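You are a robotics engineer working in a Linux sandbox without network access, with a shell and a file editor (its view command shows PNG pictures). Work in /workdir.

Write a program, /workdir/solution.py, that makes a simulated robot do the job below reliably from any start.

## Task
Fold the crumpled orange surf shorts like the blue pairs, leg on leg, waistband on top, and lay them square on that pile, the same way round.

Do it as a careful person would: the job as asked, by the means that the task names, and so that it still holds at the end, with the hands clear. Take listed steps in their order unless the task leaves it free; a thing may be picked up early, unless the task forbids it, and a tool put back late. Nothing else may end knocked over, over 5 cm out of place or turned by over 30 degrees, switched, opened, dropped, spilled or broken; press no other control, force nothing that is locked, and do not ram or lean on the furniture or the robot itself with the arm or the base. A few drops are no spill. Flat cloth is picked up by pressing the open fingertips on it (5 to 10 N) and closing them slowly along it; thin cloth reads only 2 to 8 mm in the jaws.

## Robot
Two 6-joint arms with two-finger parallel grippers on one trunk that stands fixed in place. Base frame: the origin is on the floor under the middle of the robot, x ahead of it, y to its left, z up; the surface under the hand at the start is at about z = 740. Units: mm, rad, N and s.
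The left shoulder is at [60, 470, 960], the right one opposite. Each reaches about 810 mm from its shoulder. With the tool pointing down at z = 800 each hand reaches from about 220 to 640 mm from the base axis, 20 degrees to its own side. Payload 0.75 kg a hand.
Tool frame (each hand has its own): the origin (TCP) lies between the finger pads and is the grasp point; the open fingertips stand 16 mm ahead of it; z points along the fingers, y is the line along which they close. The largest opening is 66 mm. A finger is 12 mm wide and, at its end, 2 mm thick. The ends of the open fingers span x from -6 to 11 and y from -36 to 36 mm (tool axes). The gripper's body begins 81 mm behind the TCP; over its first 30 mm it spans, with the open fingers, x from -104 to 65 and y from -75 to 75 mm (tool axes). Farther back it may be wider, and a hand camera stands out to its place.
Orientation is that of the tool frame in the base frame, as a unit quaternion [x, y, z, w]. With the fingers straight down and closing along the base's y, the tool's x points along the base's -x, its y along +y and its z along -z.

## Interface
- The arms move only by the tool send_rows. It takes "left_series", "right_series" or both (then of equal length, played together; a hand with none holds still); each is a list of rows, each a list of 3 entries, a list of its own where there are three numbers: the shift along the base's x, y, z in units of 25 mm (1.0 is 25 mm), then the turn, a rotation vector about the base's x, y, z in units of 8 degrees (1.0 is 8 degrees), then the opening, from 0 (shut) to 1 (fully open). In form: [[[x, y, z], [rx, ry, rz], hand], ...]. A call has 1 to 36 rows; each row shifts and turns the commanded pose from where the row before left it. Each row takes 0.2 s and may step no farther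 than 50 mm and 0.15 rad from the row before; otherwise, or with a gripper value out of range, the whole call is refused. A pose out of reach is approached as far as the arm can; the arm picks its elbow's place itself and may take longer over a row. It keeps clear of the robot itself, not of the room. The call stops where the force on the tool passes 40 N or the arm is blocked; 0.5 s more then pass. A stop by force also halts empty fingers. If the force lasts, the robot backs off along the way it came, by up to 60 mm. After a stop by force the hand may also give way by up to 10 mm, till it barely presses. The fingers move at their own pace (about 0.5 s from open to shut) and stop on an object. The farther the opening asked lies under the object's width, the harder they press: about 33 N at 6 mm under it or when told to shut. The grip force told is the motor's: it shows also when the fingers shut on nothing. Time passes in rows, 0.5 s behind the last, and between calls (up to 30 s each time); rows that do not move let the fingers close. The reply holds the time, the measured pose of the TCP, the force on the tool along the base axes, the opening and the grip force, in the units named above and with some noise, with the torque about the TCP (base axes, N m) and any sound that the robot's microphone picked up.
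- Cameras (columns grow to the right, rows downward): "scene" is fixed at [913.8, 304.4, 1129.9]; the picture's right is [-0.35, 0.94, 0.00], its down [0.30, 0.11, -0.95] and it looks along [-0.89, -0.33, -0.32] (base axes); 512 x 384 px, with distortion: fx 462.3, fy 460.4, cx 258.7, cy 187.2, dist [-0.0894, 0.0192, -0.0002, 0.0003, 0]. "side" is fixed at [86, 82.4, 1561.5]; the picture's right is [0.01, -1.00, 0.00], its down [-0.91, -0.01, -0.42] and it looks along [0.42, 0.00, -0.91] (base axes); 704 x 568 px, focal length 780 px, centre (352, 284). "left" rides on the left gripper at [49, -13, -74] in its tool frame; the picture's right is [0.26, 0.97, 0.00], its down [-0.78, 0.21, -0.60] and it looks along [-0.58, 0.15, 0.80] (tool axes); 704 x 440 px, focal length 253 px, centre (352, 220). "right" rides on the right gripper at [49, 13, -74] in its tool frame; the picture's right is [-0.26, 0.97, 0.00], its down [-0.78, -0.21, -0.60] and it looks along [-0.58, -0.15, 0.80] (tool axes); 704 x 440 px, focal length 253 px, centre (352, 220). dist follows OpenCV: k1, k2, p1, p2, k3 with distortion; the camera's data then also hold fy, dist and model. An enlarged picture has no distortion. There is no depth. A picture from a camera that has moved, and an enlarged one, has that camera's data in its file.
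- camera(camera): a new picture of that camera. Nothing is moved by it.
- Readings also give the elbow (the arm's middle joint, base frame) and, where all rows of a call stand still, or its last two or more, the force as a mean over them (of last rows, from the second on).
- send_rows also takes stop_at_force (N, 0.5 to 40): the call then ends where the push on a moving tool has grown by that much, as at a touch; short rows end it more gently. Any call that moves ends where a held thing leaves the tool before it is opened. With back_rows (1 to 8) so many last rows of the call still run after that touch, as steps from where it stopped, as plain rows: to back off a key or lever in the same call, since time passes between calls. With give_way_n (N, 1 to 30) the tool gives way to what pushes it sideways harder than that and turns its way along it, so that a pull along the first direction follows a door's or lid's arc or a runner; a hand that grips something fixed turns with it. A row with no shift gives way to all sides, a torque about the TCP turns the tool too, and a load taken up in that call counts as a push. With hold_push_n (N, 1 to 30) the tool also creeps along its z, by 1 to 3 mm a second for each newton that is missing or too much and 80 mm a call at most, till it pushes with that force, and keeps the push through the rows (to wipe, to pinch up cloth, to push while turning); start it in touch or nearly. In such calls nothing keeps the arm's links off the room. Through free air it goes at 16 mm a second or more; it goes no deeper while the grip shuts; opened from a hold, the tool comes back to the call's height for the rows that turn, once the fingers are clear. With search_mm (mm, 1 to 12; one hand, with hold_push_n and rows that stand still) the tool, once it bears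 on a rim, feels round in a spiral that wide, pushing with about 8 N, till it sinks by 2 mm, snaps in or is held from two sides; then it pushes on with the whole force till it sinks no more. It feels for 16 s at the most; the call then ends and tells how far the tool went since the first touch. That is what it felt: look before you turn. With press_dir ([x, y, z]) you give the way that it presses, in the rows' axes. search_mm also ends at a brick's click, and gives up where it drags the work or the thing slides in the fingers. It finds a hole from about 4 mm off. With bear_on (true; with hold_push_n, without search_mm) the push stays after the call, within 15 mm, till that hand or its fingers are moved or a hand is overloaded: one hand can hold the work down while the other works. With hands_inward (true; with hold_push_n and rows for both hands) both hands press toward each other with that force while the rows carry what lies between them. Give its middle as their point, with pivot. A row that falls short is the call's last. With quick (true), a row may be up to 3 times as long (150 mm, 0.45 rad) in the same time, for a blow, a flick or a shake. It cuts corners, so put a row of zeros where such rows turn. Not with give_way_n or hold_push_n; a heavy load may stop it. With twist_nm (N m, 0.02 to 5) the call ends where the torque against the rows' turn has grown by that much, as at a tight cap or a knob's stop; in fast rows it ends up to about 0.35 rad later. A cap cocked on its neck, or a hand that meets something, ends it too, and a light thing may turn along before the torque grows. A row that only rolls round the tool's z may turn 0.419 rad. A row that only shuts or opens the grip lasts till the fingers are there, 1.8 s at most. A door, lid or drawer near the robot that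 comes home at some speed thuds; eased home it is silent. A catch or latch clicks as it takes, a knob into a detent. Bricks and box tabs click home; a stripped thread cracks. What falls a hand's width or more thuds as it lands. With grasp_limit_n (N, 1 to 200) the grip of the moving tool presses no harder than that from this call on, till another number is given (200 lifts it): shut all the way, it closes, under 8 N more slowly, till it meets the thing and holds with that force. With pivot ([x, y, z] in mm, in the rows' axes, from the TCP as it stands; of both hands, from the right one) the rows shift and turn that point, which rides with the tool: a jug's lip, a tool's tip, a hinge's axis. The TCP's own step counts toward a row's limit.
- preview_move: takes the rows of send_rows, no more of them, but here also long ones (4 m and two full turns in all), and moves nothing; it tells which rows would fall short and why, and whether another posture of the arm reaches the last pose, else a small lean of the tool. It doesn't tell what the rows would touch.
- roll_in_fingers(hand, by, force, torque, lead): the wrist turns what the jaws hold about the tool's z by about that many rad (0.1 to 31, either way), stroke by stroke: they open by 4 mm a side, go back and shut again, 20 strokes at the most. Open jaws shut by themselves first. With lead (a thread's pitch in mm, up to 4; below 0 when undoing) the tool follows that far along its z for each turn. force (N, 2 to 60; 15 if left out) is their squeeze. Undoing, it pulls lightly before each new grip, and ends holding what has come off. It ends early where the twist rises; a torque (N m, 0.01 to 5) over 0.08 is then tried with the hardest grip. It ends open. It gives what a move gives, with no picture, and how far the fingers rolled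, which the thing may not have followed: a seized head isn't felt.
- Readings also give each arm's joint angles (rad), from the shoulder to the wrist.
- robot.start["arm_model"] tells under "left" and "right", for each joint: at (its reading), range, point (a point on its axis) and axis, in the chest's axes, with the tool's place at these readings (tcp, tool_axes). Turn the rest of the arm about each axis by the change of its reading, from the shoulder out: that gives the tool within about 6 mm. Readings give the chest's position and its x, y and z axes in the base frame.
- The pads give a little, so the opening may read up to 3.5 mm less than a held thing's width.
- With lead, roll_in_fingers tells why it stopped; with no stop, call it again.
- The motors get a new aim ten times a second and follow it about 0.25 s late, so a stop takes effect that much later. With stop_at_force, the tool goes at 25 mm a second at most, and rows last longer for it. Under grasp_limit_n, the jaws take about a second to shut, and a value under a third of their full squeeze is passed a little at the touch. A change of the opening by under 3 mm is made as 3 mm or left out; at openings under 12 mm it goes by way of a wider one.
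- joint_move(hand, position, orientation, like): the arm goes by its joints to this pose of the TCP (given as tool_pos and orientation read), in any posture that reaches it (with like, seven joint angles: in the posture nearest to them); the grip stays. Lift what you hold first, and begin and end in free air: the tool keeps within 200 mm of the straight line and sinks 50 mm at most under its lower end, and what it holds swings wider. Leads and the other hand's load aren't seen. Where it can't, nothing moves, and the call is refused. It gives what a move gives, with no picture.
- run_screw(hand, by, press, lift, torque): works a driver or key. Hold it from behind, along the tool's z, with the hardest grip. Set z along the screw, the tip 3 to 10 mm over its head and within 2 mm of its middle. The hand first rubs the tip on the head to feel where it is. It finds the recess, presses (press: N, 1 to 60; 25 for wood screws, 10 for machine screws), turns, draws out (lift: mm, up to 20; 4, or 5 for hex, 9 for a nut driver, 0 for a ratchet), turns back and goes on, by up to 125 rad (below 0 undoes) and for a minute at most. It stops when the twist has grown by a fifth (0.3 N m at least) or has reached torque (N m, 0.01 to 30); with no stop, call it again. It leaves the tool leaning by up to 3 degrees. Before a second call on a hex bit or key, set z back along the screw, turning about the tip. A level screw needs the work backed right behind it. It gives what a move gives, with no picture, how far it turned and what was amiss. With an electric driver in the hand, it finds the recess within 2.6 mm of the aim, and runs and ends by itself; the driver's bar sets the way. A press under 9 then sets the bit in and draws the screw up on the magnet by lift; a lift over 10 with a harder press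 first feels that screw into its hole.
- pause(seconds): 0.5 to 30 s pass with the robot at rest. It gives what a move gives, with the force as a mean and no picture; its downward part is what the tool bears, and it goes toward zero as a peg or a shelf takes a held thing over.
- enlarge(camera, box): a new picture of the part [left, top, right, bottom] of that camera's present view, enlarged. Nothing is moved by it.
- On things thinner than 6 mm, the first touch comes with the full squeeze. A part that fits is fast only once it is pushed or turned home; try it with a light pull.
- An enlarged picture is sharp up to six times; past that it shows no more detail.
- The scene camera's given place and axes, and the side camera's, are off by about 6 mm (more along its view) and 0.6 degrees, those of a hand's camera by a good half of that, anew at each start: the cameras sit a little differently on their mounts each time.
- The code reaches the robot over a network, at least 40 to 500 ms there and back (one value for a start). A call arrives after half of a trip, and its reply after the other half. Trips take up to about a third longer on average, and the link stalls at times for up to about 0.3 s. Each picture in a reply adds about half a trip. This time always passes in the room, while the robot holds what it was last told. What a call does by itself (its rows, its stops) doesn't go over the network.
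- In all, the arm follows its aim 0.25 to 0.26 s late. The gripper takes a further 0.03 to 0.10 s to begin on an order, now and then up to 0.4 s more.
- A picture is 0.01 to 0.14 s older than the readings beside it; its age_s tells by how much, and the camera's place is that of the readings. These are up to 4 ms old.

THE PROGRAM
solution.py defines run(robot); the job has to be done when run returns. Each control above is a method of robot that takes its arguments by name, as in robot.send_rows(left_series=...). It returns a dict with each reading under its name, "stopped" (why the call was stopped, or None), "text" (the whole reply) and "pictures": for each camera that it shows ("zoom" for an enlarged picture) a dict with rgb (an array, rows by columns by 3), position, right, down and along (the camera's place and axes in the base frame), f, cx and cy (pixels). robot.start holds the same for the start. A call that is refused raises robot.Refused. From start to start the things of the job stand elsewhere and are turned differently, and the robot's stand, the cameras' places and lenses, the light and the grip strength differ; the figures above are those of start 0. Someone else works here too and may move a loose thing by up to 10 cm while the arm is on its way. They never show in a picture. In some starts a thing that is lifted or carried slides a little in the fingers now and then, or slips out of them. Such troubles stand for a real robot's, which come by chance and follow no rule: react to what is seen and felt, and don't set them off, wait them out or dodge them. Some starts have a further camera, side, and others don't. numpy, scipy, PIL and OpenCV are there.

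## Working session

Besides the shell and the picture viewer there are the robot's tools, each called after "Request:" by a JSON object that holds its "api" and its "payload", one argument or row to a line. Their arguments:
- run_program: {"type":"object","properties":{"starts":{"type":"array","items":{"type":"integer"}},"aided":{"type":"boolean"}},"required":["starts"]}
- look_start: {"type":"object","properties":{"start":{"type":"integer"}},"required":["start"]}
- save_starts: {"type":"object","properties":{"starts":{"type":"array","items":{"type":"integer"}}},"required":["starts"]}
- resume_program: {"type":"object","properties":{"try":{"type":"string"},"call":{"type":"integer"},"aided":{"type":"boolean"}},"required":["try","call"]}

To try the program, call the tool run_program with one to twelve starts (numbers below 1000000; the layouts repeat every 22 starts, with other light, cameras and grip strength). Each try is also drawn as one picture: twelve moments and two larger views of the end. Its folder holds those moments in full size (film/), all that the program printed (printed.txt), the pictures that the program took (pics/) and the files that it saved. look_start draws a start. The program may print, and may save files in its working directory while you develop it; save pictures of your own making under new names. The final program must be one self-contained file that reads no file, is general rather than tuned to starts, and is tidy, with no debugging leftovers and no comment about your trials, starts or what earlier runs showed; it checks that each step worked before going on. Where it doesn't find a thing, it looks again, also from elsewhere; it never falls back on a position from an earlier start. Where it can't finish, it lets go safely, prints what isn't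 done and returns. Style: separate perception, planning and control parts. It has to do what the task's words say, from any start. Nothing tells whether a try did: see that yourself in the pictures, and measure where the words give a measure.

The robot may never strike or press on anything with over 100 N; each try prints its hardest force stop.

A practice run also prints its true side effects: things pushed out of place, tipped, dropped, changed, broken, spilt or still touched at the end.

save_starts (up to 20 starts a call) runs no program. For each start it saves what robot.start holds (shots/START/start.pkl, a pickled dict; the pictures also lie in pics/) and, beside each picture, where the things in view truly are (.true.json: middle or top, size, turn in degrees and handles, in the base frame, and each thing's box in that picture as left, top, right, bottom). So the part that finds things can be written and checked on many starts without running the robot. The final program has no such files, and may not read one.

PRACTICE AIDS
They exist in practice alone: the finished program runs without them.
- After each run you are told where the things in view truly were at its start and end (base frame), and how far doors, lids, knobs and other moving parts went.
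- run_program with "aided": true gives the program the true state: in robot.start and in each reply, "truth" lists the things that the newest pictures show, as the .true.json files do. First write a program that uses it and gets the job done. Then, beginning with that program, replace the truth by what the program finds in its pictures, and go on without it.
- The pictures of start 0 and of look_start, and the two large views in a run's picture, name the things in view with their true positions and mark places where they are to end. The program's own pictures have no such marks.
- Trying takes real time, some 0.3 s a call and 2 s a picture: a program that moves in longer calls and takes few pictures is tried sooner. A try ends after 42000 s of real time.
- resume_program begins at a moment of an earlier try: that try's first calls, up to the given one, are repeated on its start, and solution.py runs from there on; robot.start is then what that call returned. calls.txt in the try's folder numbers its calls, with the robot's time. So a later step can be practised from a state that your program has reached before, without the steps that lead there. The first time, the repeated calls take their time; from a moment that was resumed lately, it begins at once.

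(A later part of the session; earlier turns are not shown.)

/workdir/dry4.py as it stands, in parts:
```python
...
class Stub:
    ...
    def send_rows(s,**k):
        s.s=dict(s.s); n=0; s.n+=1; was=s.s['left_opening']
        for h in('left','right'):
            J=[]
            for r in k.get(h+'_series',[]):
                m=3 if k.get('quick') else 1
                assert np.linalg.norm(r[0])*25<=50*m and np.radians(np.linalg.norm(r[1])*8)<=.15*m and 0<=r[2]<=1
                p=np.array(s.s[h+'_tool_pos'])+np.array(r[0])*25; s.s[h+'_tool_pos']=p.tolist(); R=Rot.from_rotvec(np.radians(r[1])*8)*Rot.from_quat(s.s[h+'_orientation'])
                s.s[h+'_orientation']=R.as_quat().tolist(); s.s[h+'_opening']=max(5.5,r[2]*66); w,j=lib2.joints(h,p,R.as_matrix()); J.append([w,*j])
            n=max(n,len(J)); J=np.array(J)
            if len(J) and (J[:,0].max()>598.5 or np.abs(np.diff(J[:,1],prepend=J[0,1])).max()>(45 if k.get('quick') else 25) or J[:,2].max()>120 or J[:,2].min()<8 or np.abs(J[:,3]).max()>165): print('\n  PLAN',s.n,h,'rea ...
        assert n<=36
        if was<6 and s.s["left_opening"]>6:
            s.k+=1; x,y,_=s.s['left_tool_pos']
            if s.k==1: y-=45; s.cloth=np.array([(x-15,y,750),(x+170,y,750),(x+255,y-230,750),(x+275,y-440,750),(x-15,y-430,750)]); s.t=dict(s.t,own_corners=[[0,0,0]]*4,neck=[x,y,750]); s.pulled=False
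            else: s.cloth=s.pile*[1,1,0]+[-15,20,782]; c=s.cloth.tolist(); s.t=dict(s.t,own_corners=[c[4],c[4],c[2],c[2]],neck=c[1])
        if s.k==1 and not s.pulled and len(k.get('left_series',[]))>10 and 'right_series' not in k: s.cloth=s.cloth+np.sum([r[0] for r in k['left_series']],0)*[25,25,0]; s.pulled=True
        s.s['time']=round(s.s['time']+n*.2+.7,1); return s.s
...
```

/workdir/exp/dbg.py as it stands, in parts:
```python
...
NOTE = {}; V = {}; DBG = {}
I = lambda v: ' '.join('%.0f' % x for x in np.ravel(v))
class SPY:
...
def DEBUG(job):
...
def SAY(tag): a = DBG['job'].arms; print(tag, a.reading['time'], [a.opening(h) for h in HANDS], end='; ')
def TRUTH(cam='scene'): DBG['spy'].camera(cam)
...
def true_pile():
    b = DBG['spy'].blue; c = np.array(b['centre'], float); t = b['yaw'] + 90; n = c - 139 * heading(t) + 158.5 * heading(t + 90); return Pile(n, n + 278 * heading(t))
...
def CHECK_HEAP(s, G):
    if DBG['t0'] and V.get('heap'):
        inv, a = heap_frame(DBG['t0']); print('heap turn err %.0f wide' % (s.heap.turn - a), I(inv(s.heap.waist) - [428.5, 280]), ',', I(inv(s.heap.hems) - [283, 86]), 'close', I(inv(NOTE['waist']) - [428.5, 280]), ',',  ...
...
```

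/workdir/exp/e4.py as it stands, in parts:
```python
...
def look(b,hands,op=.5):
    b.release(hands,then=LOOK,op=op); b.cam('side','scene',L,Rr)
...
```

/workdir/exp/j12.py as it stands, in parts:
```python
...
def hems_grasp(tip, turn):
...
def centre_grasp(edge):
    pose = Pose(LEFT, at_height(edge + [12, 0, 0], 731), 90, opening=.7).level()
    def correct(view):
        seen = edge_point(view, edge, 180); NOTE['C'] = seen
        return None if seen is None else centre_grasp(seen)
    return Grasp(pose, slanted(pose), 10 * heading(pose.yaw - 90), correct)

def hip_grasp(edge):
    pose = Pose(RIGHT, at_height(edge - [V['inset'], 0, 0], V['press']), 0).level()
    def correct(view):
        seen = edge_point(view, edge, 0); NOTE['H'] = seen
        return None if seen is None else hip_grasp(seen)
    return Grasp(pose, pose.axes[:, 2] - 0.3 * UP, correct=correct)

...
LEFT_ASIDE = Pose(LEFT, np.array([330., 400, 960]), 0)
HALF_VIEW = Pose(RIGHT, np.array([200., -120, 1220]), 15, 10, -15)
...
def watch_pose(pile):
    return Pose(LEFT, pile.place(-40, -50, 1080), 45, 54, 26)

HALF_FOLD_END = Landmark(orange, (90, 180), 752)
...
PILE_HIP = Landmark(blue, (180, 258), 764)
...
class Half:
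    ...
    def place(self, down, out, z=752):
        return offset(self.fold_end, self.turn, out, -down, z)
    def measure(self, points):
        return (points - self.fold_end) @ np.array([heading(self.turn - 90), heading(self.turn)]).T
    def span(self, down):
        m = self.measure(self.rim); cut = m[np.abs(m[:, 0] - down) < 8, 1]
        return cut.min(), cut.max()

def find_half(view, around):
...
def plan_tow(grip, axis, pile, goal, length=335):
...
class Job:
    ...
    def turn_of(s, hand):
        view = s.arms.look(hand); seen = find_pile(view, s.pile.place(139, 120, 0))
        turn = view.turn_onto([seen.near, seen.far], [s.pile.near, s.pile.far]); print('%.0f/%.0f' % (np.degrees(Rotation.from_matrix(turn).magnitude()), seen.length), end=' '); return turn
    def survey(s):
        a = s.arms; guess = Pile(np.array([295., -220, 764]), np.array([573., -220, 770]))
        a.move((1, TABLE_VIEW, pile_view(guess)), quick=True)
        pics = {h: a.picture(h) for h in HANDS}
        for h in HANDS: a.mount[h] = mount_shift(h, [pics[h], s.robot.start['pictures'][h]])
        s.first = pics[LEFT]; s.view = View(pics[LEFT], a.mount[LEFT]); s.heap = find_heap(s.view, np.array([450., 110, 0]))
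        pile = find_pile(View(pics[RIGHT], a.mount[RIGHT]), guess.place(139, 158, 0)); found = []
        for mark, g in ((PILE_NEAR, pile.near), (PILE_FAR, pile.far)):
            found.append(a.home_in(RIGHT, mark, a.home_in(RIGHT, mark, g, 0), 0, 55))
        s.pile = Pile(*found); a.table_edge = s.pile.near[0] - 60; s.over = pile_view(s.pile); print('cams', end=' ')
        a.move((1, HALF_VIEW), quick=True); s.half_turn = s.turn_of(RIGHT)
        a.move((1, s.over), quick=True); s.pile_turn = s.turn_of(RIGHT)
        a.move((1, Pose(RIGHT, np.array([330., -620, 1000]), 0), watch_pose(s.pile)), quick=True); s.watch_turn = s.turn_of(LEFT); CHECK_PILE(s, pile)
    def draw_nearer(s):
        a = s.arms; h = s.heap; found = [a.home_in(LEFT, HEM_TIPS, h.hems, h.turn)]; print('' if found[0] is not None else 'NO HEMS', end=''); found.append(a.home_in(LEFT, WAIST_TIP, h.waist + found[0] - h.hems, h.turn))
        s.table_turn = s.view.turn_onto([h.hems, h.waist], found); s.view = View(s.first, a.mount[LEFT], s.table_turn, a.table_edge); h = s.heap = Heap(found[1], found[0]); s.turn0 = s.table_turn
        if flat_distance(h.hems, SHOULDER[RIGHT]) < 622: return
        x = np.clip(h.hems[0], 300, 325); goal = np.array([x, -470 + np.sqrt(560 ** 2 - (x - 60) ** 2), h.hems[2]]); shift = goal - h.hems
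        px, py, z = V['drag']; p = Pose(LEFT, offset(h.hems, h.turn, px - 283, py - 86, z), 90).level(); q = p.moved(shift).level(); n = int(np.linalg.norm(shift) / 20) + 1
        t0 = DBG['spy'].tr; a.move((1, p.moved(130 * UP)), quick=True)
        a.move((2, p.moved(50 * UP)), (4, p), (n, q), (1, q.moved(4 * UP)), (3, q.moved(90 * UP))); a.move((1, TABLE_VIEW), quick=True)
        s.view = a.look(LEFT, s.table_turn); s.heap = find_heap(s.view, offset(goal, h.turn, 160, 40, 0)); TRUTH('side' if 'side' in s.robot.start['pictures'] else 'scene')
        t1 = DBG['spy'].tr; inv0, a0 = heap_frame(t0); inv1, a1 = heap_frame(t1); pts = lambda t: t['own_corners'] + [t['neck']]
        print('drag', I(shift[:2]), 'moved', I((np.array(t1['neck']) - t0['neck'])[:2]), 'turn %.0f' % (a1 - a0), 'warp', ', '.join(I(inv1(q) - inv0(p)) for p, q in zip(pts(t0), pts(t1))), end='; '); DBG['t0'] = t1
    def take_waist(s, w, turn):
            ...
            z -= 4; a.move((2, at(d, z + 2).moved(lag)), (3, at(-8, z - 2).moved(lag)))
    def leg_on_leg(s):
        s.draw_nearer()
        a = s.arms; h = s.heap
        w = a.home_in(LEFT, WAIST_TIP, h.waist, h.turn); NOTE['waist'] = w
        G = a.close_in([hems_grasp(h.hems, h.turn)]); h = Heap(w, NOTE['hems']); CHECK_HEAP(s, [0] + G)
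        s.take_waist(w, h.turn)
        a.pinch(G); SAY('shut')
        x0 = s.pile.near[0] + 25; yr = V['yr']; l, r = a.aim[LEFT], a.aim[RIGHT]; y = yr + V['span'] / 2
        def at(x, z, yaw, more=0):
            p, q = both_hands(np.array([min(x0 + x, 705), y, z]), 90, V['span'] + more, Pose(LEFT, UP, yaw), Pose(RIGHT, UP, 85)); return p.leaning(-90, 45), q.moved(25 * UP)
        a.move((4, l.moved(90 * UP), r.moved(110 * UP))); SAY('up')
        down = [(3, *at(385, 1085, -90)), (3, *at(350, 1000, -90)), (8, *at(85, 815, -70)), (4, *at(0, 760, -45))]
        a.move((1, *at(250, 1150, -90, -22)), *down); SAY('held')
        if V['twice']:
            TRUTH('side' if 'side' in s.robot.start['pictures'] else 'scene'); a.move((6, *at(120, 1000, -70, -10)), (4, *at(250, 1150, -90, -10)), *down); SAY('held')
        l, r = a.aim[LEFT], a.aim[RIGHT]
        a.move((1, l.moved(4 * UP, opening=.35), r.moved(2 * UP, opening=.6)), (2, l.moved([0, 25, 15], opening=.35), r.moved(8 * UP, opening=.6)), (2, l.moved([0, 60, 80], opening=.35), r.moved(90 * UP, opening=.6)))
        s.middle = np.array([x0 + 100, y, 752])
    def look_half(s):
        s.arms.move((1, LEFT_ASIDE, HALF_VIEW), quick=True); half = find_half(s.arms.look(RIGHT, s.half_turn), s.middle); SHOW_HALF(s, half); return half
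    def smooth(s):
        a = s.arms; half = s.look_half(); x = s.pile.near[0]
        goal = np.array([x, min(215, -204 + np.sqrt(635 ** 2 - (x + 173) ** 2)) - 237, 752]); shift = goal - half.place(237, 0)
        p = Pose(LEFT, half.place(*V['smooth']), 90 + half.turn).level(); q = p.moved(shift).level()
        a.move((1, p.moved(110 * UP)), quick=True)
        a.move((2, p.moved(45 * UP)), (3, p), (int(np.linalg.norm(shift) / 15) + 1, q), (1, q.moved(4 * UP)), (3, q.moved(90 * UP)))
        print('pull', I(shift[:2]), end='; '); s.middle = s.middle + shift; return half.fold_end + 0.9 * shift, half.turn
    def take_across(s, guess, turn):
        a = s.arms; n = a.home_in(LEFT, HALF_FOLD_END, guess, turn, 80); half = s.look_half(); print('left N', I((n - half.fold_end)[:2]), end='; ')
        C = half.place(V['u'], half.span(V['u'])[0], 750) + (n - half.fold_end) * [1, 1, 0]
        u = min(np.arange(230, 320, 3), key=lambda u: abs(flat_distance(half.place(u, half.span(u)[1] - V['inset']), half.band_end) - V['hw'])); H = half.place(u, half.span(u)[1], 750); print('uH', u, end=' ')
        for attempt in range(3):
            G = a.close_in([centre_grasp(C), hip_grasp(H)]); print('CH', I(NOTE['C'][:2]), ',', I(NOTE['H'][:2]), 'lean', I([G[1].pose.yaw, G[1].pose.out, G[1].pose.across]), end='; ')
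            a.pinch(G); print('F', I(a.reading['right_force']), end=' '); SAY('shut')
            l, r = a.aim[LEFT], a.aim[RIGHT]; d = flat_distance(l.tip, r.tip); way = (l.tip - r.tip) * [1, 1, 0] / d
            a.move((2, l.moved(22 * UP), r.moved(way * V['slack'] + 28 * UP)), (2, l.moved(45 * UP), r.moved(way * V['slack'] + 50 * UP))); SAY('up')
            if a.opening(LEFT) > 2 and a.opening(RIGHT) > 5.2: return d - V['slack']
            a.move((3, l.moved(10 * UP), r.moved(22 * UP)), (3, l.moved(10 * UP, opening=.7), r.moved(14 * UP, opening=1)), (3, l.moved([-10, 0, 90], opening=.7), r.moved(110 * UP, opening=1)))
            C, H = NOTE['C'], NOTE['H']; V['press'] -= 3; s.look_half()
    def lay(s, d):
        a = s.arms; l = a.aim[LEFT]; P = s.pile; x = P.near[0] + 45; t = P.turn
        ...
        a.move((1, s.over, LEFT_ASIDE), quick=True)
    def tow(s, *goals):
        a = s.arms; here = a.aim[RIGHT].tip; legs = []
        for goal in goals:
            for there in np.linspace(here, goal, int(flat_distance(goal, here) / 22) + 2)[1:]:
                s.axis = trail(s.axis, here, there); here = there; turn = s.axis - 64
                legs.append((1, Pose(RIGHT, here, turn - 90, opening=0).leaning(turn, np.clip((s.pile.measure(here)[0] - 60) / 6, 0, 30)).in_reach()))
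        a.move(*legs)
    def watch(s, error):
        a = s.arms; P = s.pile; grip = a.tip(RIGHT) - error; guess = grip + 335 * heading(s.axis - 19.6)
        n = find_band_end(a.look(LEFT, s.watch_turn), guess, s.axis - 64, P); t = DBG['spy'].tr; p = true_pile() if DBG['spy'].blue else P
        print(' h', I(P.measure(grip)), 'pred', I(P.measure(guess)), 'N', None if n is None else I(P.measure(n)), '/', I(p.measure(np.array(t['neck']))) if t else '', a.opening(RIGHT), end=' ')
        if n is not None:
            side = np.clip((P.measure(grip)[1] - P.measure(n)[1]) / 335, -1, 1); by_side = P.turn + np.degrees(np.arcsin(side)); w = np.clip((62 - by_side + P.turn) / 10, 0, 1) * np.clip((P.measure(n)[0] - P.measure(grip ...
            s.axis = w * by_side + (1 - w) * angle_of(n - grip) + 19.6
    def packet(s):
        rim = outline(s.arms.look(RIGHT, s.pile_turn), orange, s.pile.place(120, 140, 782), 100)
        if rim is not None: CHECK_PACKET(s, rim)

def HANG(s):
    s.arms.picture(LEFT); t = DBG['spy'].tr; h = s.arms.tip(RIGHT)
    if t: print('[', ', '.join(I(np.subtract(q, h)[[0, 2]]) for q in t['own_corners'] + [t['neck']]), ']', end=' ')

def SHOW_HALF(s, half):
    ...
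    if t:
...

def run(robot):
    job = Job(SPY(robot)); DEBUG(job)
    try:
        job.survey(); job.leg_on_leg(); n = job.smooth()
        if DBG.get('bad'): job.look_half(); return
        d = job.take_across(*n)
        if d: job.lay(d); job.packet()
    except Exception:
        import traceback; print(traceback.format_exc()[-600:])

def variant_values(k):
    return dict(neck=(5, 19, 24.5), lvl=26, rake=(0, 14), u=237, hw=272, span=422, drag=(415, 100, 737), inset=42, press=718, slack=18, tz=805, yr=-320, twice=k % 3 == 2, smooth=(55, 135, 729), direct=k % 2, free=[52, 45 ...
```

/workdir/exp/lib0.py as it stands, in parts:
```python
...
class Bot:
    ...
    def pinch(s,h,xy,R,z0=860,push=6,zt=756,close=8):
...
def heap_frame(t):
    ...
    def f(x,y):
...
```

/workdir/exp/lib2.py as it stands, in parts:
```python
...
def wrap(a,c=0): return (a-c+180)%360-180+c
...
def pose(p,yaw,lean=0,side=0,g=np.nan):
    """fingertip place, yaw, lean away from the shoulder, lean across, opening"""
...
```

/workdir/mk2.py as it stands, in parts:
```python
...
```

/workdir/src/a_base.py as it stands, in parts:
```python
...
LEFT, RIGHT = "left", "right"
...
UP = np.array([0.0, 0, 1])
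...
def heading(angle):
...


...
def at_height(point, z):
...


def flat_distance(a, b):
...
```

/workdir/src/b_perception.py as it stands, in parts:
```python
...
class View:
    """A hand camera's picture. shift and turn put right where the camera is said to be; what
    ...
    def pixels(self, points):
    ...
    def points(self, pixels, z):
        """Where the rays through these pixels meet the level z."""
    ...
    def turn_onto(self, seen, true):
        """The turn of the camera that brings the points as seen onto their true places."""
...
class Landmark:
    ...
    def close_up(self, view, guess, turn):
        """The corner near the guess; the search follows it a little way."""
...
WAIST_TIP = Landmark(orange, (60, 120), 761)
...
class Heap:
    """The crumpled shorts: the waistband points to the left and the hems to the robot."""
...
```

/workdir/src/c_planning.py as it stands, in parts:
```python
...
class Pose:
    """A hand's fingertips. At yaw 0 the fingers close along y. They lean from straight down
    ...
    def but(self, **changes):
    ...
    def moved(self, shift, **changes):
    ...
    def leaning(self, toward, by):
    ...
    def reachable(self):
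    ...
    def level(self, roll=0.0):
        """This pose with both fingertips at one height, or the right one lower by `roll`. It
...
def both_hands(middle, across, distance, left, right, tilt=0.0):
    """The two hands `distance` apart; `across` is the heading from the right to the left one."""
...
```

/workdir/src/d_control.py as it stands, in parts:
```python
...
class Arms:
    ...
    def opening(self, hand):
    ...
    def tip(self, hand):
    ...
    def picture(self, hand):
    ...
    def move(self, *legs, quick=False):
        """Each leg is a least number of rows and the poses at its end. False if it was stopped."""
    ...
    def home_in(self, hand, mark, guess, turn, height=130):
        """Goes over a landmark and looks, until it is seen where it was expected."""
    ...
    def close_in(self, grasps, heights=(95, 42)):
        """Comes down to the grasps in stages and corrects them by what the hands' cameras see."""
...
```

View /workdir/tmp/a1.png

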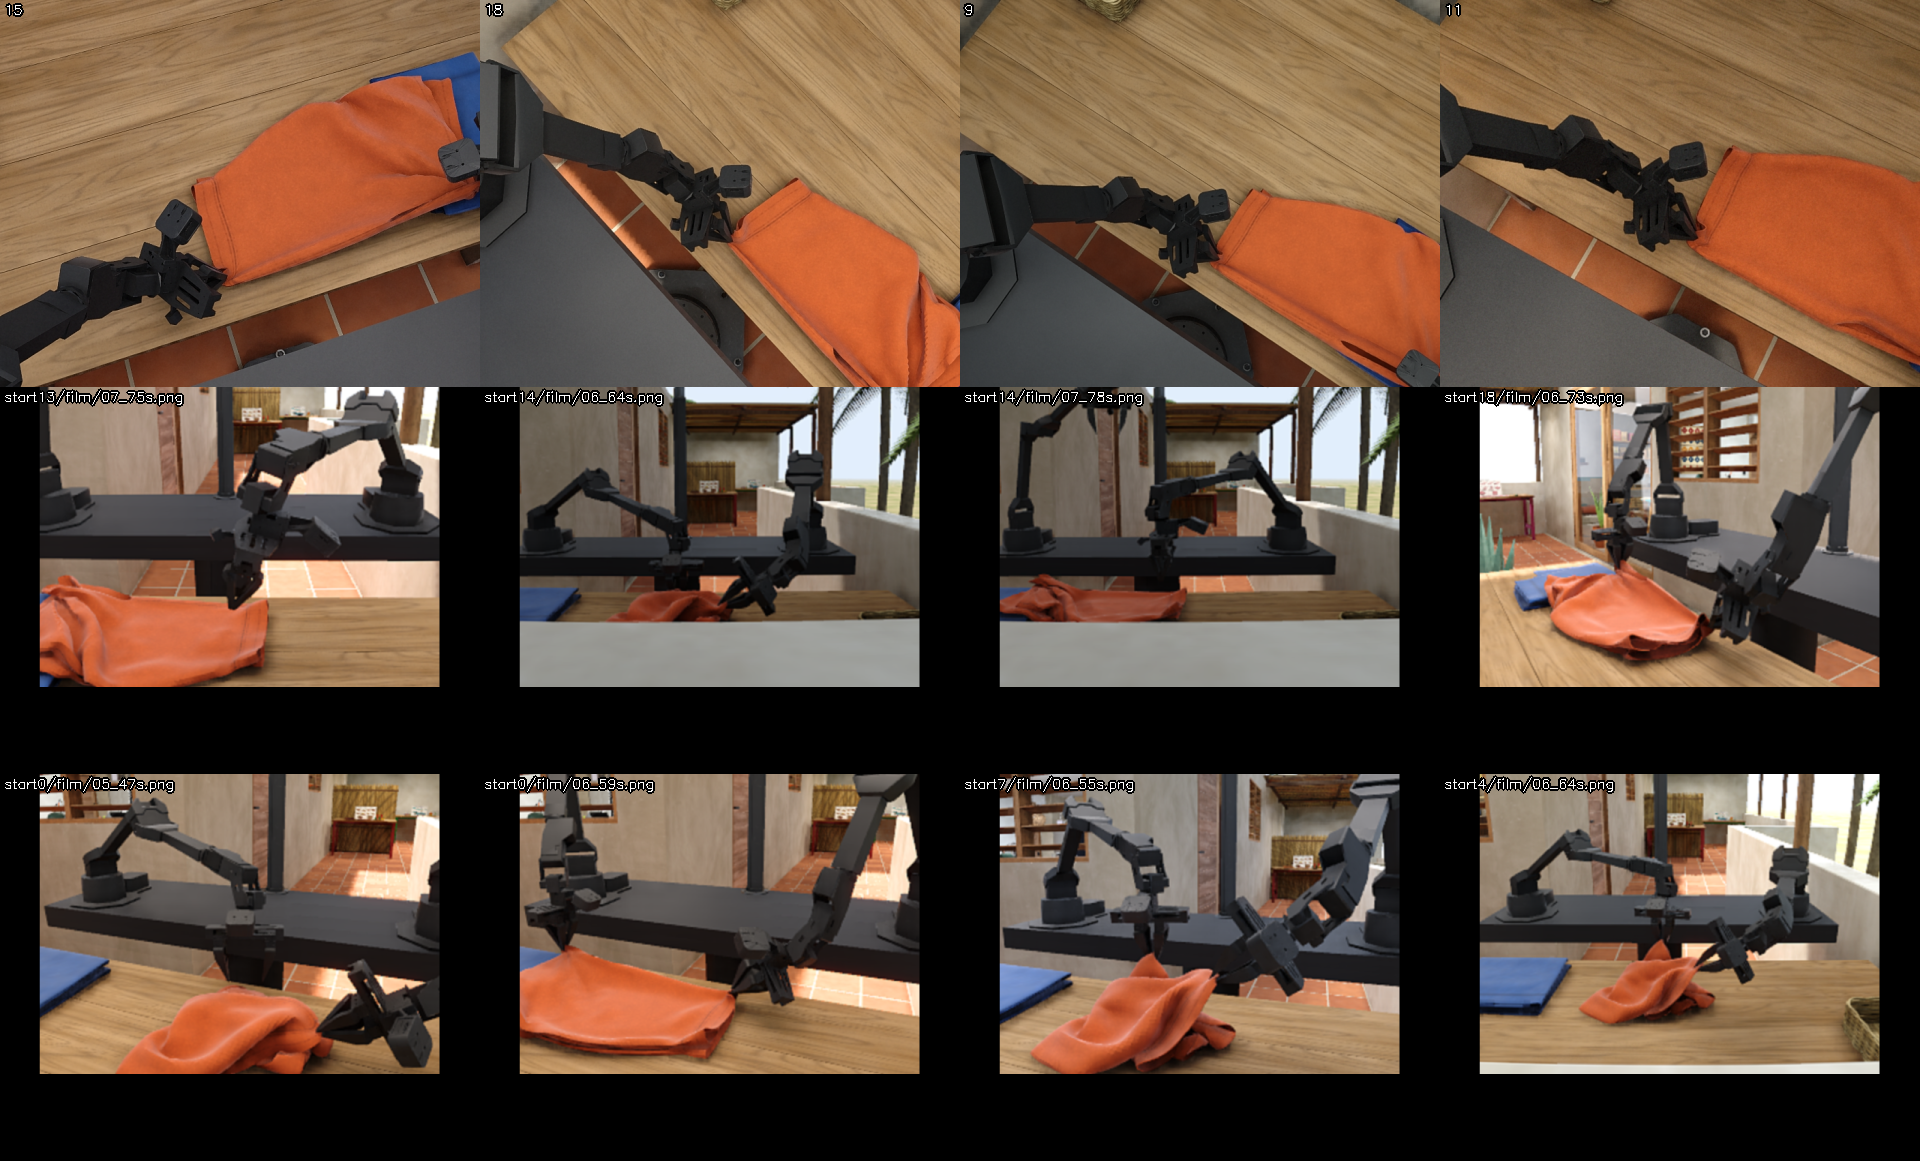

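```bash
cd /workdir && python - <<'E'
s=open('exp/j12.py').read()
a=s.index('    def leg_on_leg'); b=s.index('    def tow(s'); c=s.index('def HANG'); d=s.index('def run(robot)')
mid='''    def leg_on_leg(s):
        s.draw_nearer()
        a = s.arms; h = s.heap
        w = a.home_in(LEFT, WAIST_TIP, h.waist, h.turn); NOTE['waist'] = w
        G = a.close_in([hems_grasp(h.hems, h.turn)]); h = Heap(w, NOTE['hems']); CHECK_HEAP(s, [0] + G)
        s.take_waist(w, h.turn)
        a.pinch(G); SAY('shut')
        if s.pile.near[1] > -225 and V['gap'] > 400: V['gap'] = 335
        x0 = s.pile.near[0] + 15; yr = s.pile.near[1] + V['gap'] - 440; l, r = a.aim[LEFT], a.aim[RIGHT]; y = yr + V['span'] / 2
        def at(x, z, yaw, more=0):
            p, q = both_hands(np.array([min(x0 + x, 705), y, z]), 90, V['span'] + more, Pose(LEFT, UP, yaw), Pose(RIGHT, UP, 85)); return p.leaning(-90, 45), q.moved(25 * UP)
        a.move((4, l.moved(90 * UP), r.moved(110 * UP))); SAY('up')
        a.move((1, *at(250, 1150, -90, -22)), (3, *at(385, 1085, -90)), (3, *at(350, 1000, -90)), (8, *at(85, 815, -70)), (4, *at(0, 760, -45))); SAY('held')
        l, r = a.aim[LEFT], a.aim[RIGHT]
        a.move((1, l.moved(4 * UP, opening=.35), r.moved(2 * UP, opening=.6)), (2, l.moved([0, 25, 15], opening=.35), r.moved(8 * UP, opening=.6)), (2, l.moved([0, 60, 80], opening=.35), r.moved(90 * UP, opening=.6)))
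        s.n = l.tip + [-15, 25, 0]
    def look_half(s):
        a = s.arms; s.n = a.home_in(LEFT, HALF_FOLD_END, s.n, 0, 80); middle = s.n + [130, -200, 0]
        a.move((1, LEFT_ASIDE, HALF_VIEW), quick=True); picture = a.picture(RIGHT); raw = View(picture, a.mount[RIGHT]); turn = s.half_turn
        for _ in range(2):
            view = View(picture, a.mount[RIGHT], turn, a.table_edge); half = find_half(view, middle)
            n = raw.points(view.pixels(half.fold_end[None]), 752)[0]; turn = raw.turn_onto(s.half_pile + [n], [s.pile.near, s.pile.far, s.n])
        half = find_half(View(picture, a.mount[RIGHT], turn, a.table_edge), middle); SHOW_HALF(s, half); print('left N', I((s.n - half.fold_end)[:2]), 'gap %.0f' % (s.n[1] - s.pile.near[1]), end='; '); return half
    def wipe(s, half):
        a = s.arms; step = (half.place(0, 190)[1] - (s.pile.near[1] + s.pile.far[1]) / 2); way = V['way']; u = 360; length = 85
        on = step < 435
        if on: u = max(u, step + 38)
        else: length = min(length, (step - 25 - u) / np.cos(np.radians(way)))
        z = V['wz'] + 32 * on; course = half.turn - 90 + way
        p = Pose(RIGHT, half.place(u, 195, z), wrap(course + 180, 90)).level(); q = p.moved(length * heading(course)).level(); pin = Pose(LEFT, half.place(150, 95, 722), 90).level()
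        a.move((1, pin.moved(120 * UP), p.moved(110 * UP)), quick=True)
        a.move((2, pin.moved(50 * UP), p.moved(55 * UP)), (3, pin, p)); print('wipe on' if on else 'wipe', int(u), int(length), 'F', I(a.reading['right_force']), end=' ')
        a.move((7, q), (1, q.moved(8 * heading(course) + 12 * UP)), (2, q.moved(15 * heading(course) + 70 * UP), pin.moved(12 * UP)), (2, pin.moved(90 * UP)))
    def pull(s, half, shift):
        a = s.arms; p = Pose(LEFT, half.place(55, 135, 729), 90 + half.turn).level(); q = p.moved(shift).level()
        a.move((1, p.moved(110 * UP)), quick=True)
        a.move((2, p.moved(45 * UP)), (3, p), (int(np.linalg.norm(shift) / 15) + 1, q), (1, q.moved(4 * UP)), (3, q.moved(90 * UP))); s.n = s.n + 0.8 * shift
    def take_across(s):
        a = s.arms
        for attempt in range(3):
            half = s.look_half()
            if DBG.get('bad'): return
            s.wipe(half)
            if V['pull'] and attempt == 0 and V['gap'] < 400: s.pull(half, np.array([0, V['pull'], 0.]))
            half = s.look_half()
            C = half.place(V['u'], half.span(V['u'])[0], 750) + (s.n - half.fold_end) * [1, 1, 0]
            u = min(np.arange(250, 320, 3), key=lambda u: abs(flat_distance(half.place(u, half.span(u)[1] - 42), half.band_end) - V['hw'])); H = half.place(u, half.span(u)[1], 750); print('uH', u, end=' ')
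            G = a.close_in([centre_grasp(C), hip_grasp(H)]); print('CH', I(NOTE['C'][:2]), ',', I(NOTE['H'][:2]), 'lean', I([G[1].pose.out, G[1].pose.across]), end='; ')
            a.pinch(G); print('F', I(a.reading['right_force']), end=' '); SAY('shut')
            l, r = a.aim[LEFT], a.aim[RIGHT]; d = flat_distance(l.tip, r.tip); way = (l.tip - r.tip) * [1, 1, 0] / d * V['slack']
            a.move((2, l.moved(22 * UP), r.moved(way + 28 * UP)), (4, l.moved(110 * UP), r.moved(way + 120 * UP))); SAY('up'); a.picture(RIGHT)
            if a.opening(LEFT) > 2 and a.opening(RIGHT) > 5.4: return d - V['slack']
            a.move((4, l.moved(20 * UP), r.moved(32 * UP)), (3, l.moved(12 * UP, opening=.7), r.moved(25 * UP, opening=1)), (3, l.moved([-10, 0, 90], opening=.7), r.moved(120 * UP, opening=1)))
            V['press'] -= 3; V['inset'] += 8
    def lay(s, d):
        a = s.arms; l = a.aim[LEFT]; P = s.pile; x = P.near[0] + 45; t = P.turn; al = V['free']
        def hands(c, alpha, low=0):
            while not Pose(LEFT, c, 0).reachable(): c = c + [0, 2, 0]
            return Pose(LEFT, c, alpha, opening=0), Pose(RIGHT, c + d * heading(alpha - 90) + (25 - low) * heading(alpha) - low * UP, alpha - 90, opening=0).leaning(alpha, 25 - low)
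        on = lambda k, z, low: hands(P.place(66, -8, z) + k * heading(t + al), t + al, low)
        a.move((3, *hands(at_height(l.tip + [10, 15, 0], 900), 90, 25)), (5, *hands(np.array([x, l.tip[1] + 40, 1065]), 90, 25))); SAY('hang'); HANG(s)
        a.move((10, *on(255, 1075, 25)), (3, *on(245, 985, 25)), (6, *on(120, 900, 15)), (4, *on(45, 850, 5)), (3, *on(0, 822, 0))); SAY('down')
        l, r = a.aim[LEFT].but(out=0), a.aim[RIGHT]
        a.move((2, l.moved([0, 3, 0], opening=.35)), (2, l.moved([-25, 40, 25], opening=.35)), (2, l.moved([-45, 125, 90], opening=.35)))
        a.move((1, watch_pose(P)), quick=True); s.axis = t + al + 70; goal = P.place(V['end'][0], V['end'][1] + 42 - V['inset'], V['tz']); error = np.zeros(3); print()
        for stop in (140, 80, None):
            s.watch(error); grip = at_height(a.tip(RIGHT), V['tz']) - error; lag = (a.aim[RIGHT].tip - grip) * [1, 1, 0]
            if stop is None:
                seen = PILE_HIP.close_up(a.look(RIGHT), P.place(0, 280, 764), t); miss = None if seen is None else (seen - P.place(0, 280, 764)) * [1, 1, 0]; print('hip', None if seen is None else I(P.measure(seen)), end=' ')
                if miss is not None and np.linalg.norm(miss) < 30: goal = goal + miss
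            bulge, trade, miss, via, end = plan_tow(grip, s.axis, P, goal); print('b %.2f t %d m %.0f' % (bulge, trade, miss), end=';')
            path = np.concatenate([np.linspace(grip, via, 20), np.linspace(via, end, 20)[1:]]); last = len(path) - 1 if stop is None else max(3, np.argmax(P.measure(path)[:, 0] < stop))
            s.tow(*[p + lag for p in ([via] if last > 21 else []) + [path[last]]])
        h = a.aim[RIGHT].but(tip=at_height(end + lag, 792))
        a.move((2, h), (2, h.moved([-6, 0, 2], opening=.45)), (3, h.moved([-12, 0, 70], opening=.45)))
        a.move((1, s.over, LEFT_ASIDE), quick=True)
    def draw(s, name, place, yaw, shift):
        a = s.arms; P = s.pile; p = Pose(RIGHT, P.place(*place, V['dz']), P.turn + yaw).level(); q = p.but(tip=P.place(*np.add(place, shift), V['dz'])).level()
        a.move((1, p.moved(110 * UP)), quick=True); a.move((2, p.moved(55 * UP)), (3, p), (3, q), (1, q.moved(8 * UP)), (2, q.moved(80 * UP)))
        a.move((1, s.over), quick=True); print('\\n  draw', name, I(place), 'by', I(shift), end=': '); s.packet()
    def trials(s):
        for name in V['trials']:
            t = DBG['spy'].tr; P = s.pile; p = true_pile() if DBG['spy'].blue else P; n = p.measure(np.array(t['neck'])); w = p.measure(np.mean(t['own_corners'][2:], 0))
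            if name == 'B': s.draw(name, (n + w) / 2 - [22, 0], 0, [20, 0])
            if name == 'S': s.draw(name, (n + w) / 2 - [22, 0], 0, [0, 20 if n[1] < 10 else -20])
            if name == 'F': s.draw(name, [45, 140], 0, [-20, 0])
            if name == 'O': s.draw(name, [150, 250], 90, [0, 20])
            if name == 'L': s.draw(name, [130, 35], 90, [0, -20])
'''
tail='''def run(robot):
    job = Job(SPY(robot)); DEBUG(job)
    try:
        job.survey(); job.leg_on_leg(); d = job.take_across()
        if d:
            job.lay(d); job.packet()
            if DBG['spy'].tr['lies_open'] < .35: job.trials()
    except Exception:
        import traceback; print(traceback.format_exc()[-400:])

def variant_values(k):
    return dict(neck=(5, 19, 24.5), lvl=26, rake=(0, 14), u=252, hw=299, span=422, drag=(415, 100, 737), inset=[42, 54][k // 2 % 2], press=718, slack=18, tz=805, gap=[335, 465, 335][k % 3], pull=[0, 60, 60][k % 3], way=30, wz=[733, 726][k // 6],
                free=38, end=(28, 242), n=8, dz=[768, 758][k % 2], trials=['BOF', 'SLO', 'OFS', 'LBS'][k // 3])
'''
s=s[:a]+mid+s[b:d]+tail
s=s.replace("seen.length), end=' '); return turn","seen.length), end=' '); s.seen = [seen.near, seen.far]; return turn").replace("s.half_turn = s.turn_of(RIGHT)","s.half_turn = s.turn_of(RIGHT); s.half_pile = s.seen")
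s=s.replace("""; t1 = DBG""","\n        t1 = DBG")
import re
s=s.replace("; TRUTH('side' if 'side' in s.robot.start['pictures'] else 'scene')\n        t1 = DBG['spy'].tr; inv0, a0 = heap_frame(t0); inv1, a1 = heap_frame(t1); pts = lambda t: t['own_corners'] + [t['neck']]\n","\n")
s=re.sub(r"        print\('drag', I\(shift.*\n","        print('drag', I(shift[:2]), end='; ')\n",s)
open('exp/j13.py','w').write(s)
d=open('dry4.py').read()
d=d.replace("len(k.get('left_series',[]))>10 and 'right_series' not in k","len(k.get('left_series',[]))>10 and 'right_series' not in k and not k.get('quick')")
open('dry4.py','w').write(d)
E
S="13 14 15 18 6 7 19 4 9 0 21 11"; python mk2.py exp/j13.py $S && python dry4.py $S > tmp/dry.txt 2>&1; grep -c . tmp/dry.txt; grep -B1 'PLAN\|Error\|Trace' tmp/dry.txt | cut -c1-250 | head -40; sed -n 1,12p tmp/dry.txt | cut -c1-500; grep -o 'wipe[ a-z0-9]*\|gap [0-9]*\|lean [-0-9 ]*' tmp/dry.txt | tr '\n' ' '
```

```text
97

== start 13
variant 0; cams 1/279 2/281 1/277 pile err 4 1 , 4 -3 cam 2; drag -11 -142; | d 19 (0 0 1) 5.5 shut 52.0 [5.5, 5.5]; up 53.5 [5.5, 5.5]; held 60.6 [5.5, 5.5]; 
 half turn -0 N 348 140 W 0 187 area 109 out 261 273 281 286 | err N -15 -0 W 534 140 O 140 -347 , 140 -347 dW 0 top 825 open 0.24; left N -1 1 gap 344; wipe on 380 85 F -0 0 -0 
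 half turn -0 N 348 140 W 0 187 area 109 out 261 273 281 286 | err N -15 -0 W 534 140 O 140 -347 , 140 -347 dW 0 top 825 open 0.24; left N -1 1 gap 344; uH 295 CH 347 -111 , 627 -155 lean 9 -5; F -0 0 -0 shut 85.7 [5.5, 5.5]; up 87.6 [5.5, 5.5]; hang 90.2 [5.5, 5.5]; [ -595 -1040, -595 -1040, -595 -1040, -595 -1040, -233 -290 ] down 96.4 [5.5, 5.5]; 
 h 210 136 pred 219 -199 N 219 -199 / 266 -17 5.5 b -0.10 t 0 m -0; h 138 200 pred 261 -112 N 261 -112 / 266 -17 5.5 b -0.02 t 0 m -0; h 78 225 pred 272 -48 N 272 -48 / 266 -17 5.5 hip None b 0.00 t 0 m -0;
seen -18 270 -19 300 | O0 183 297, O1 183 297, W2 263 168, W3 263 168, N 266 -17 top 825 t 110.0; 
  draw B 242 75 by 20 0: seen -18 270 -19 300 | O0 183 297, O1 183 297, W2 263 168, W3 263 168, N 266 -17 top 825 t 116.8; 
  draw O 150 250 by 0 20: seen -18 270 -19 300 | O0 183 297, O1 183 297, W2 263 168, W3 263 168, N 266 -17 top 825 t 123.39999999999999; 
  draw F 45 140 by -20 0: seen -18 270 -19 300 | O0 183 297, O1 183 297, W2 263 168, W3 263 168, N 266 -17 top 825 t 129.60000000000002; cpu 1.3

== start 14
gap 344 wipe on 380 85  gap 344 lean 9 -5 gap 472 wipe 360 85  gap 472 lean 12 -10 gap 340 wipe on 378 85  gap 400 lean 0 -0 gap 347 wipe on 375 85  gap 347 lean 0 -0 gap 473 wipe 360 85  gap 474 lean 9 -8 gap 347 wipe on 383 85  gap 407 lean 0 -0 gap 347 wipe on 383 85  gap 347 lean 3 -3 gap 471 wipe 360 85  gap 471 lean 9 -8 gap 343 wipe on 381 85  gap 402 lean 16 -15 gap 342 wipe on 379 85  gap 342 lean 0 -0 gap 344 wipe on 375 85  gap 404 lean 2 -1 gap 345 wipe on 381 85  gap 405 lean 0 -0 
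```

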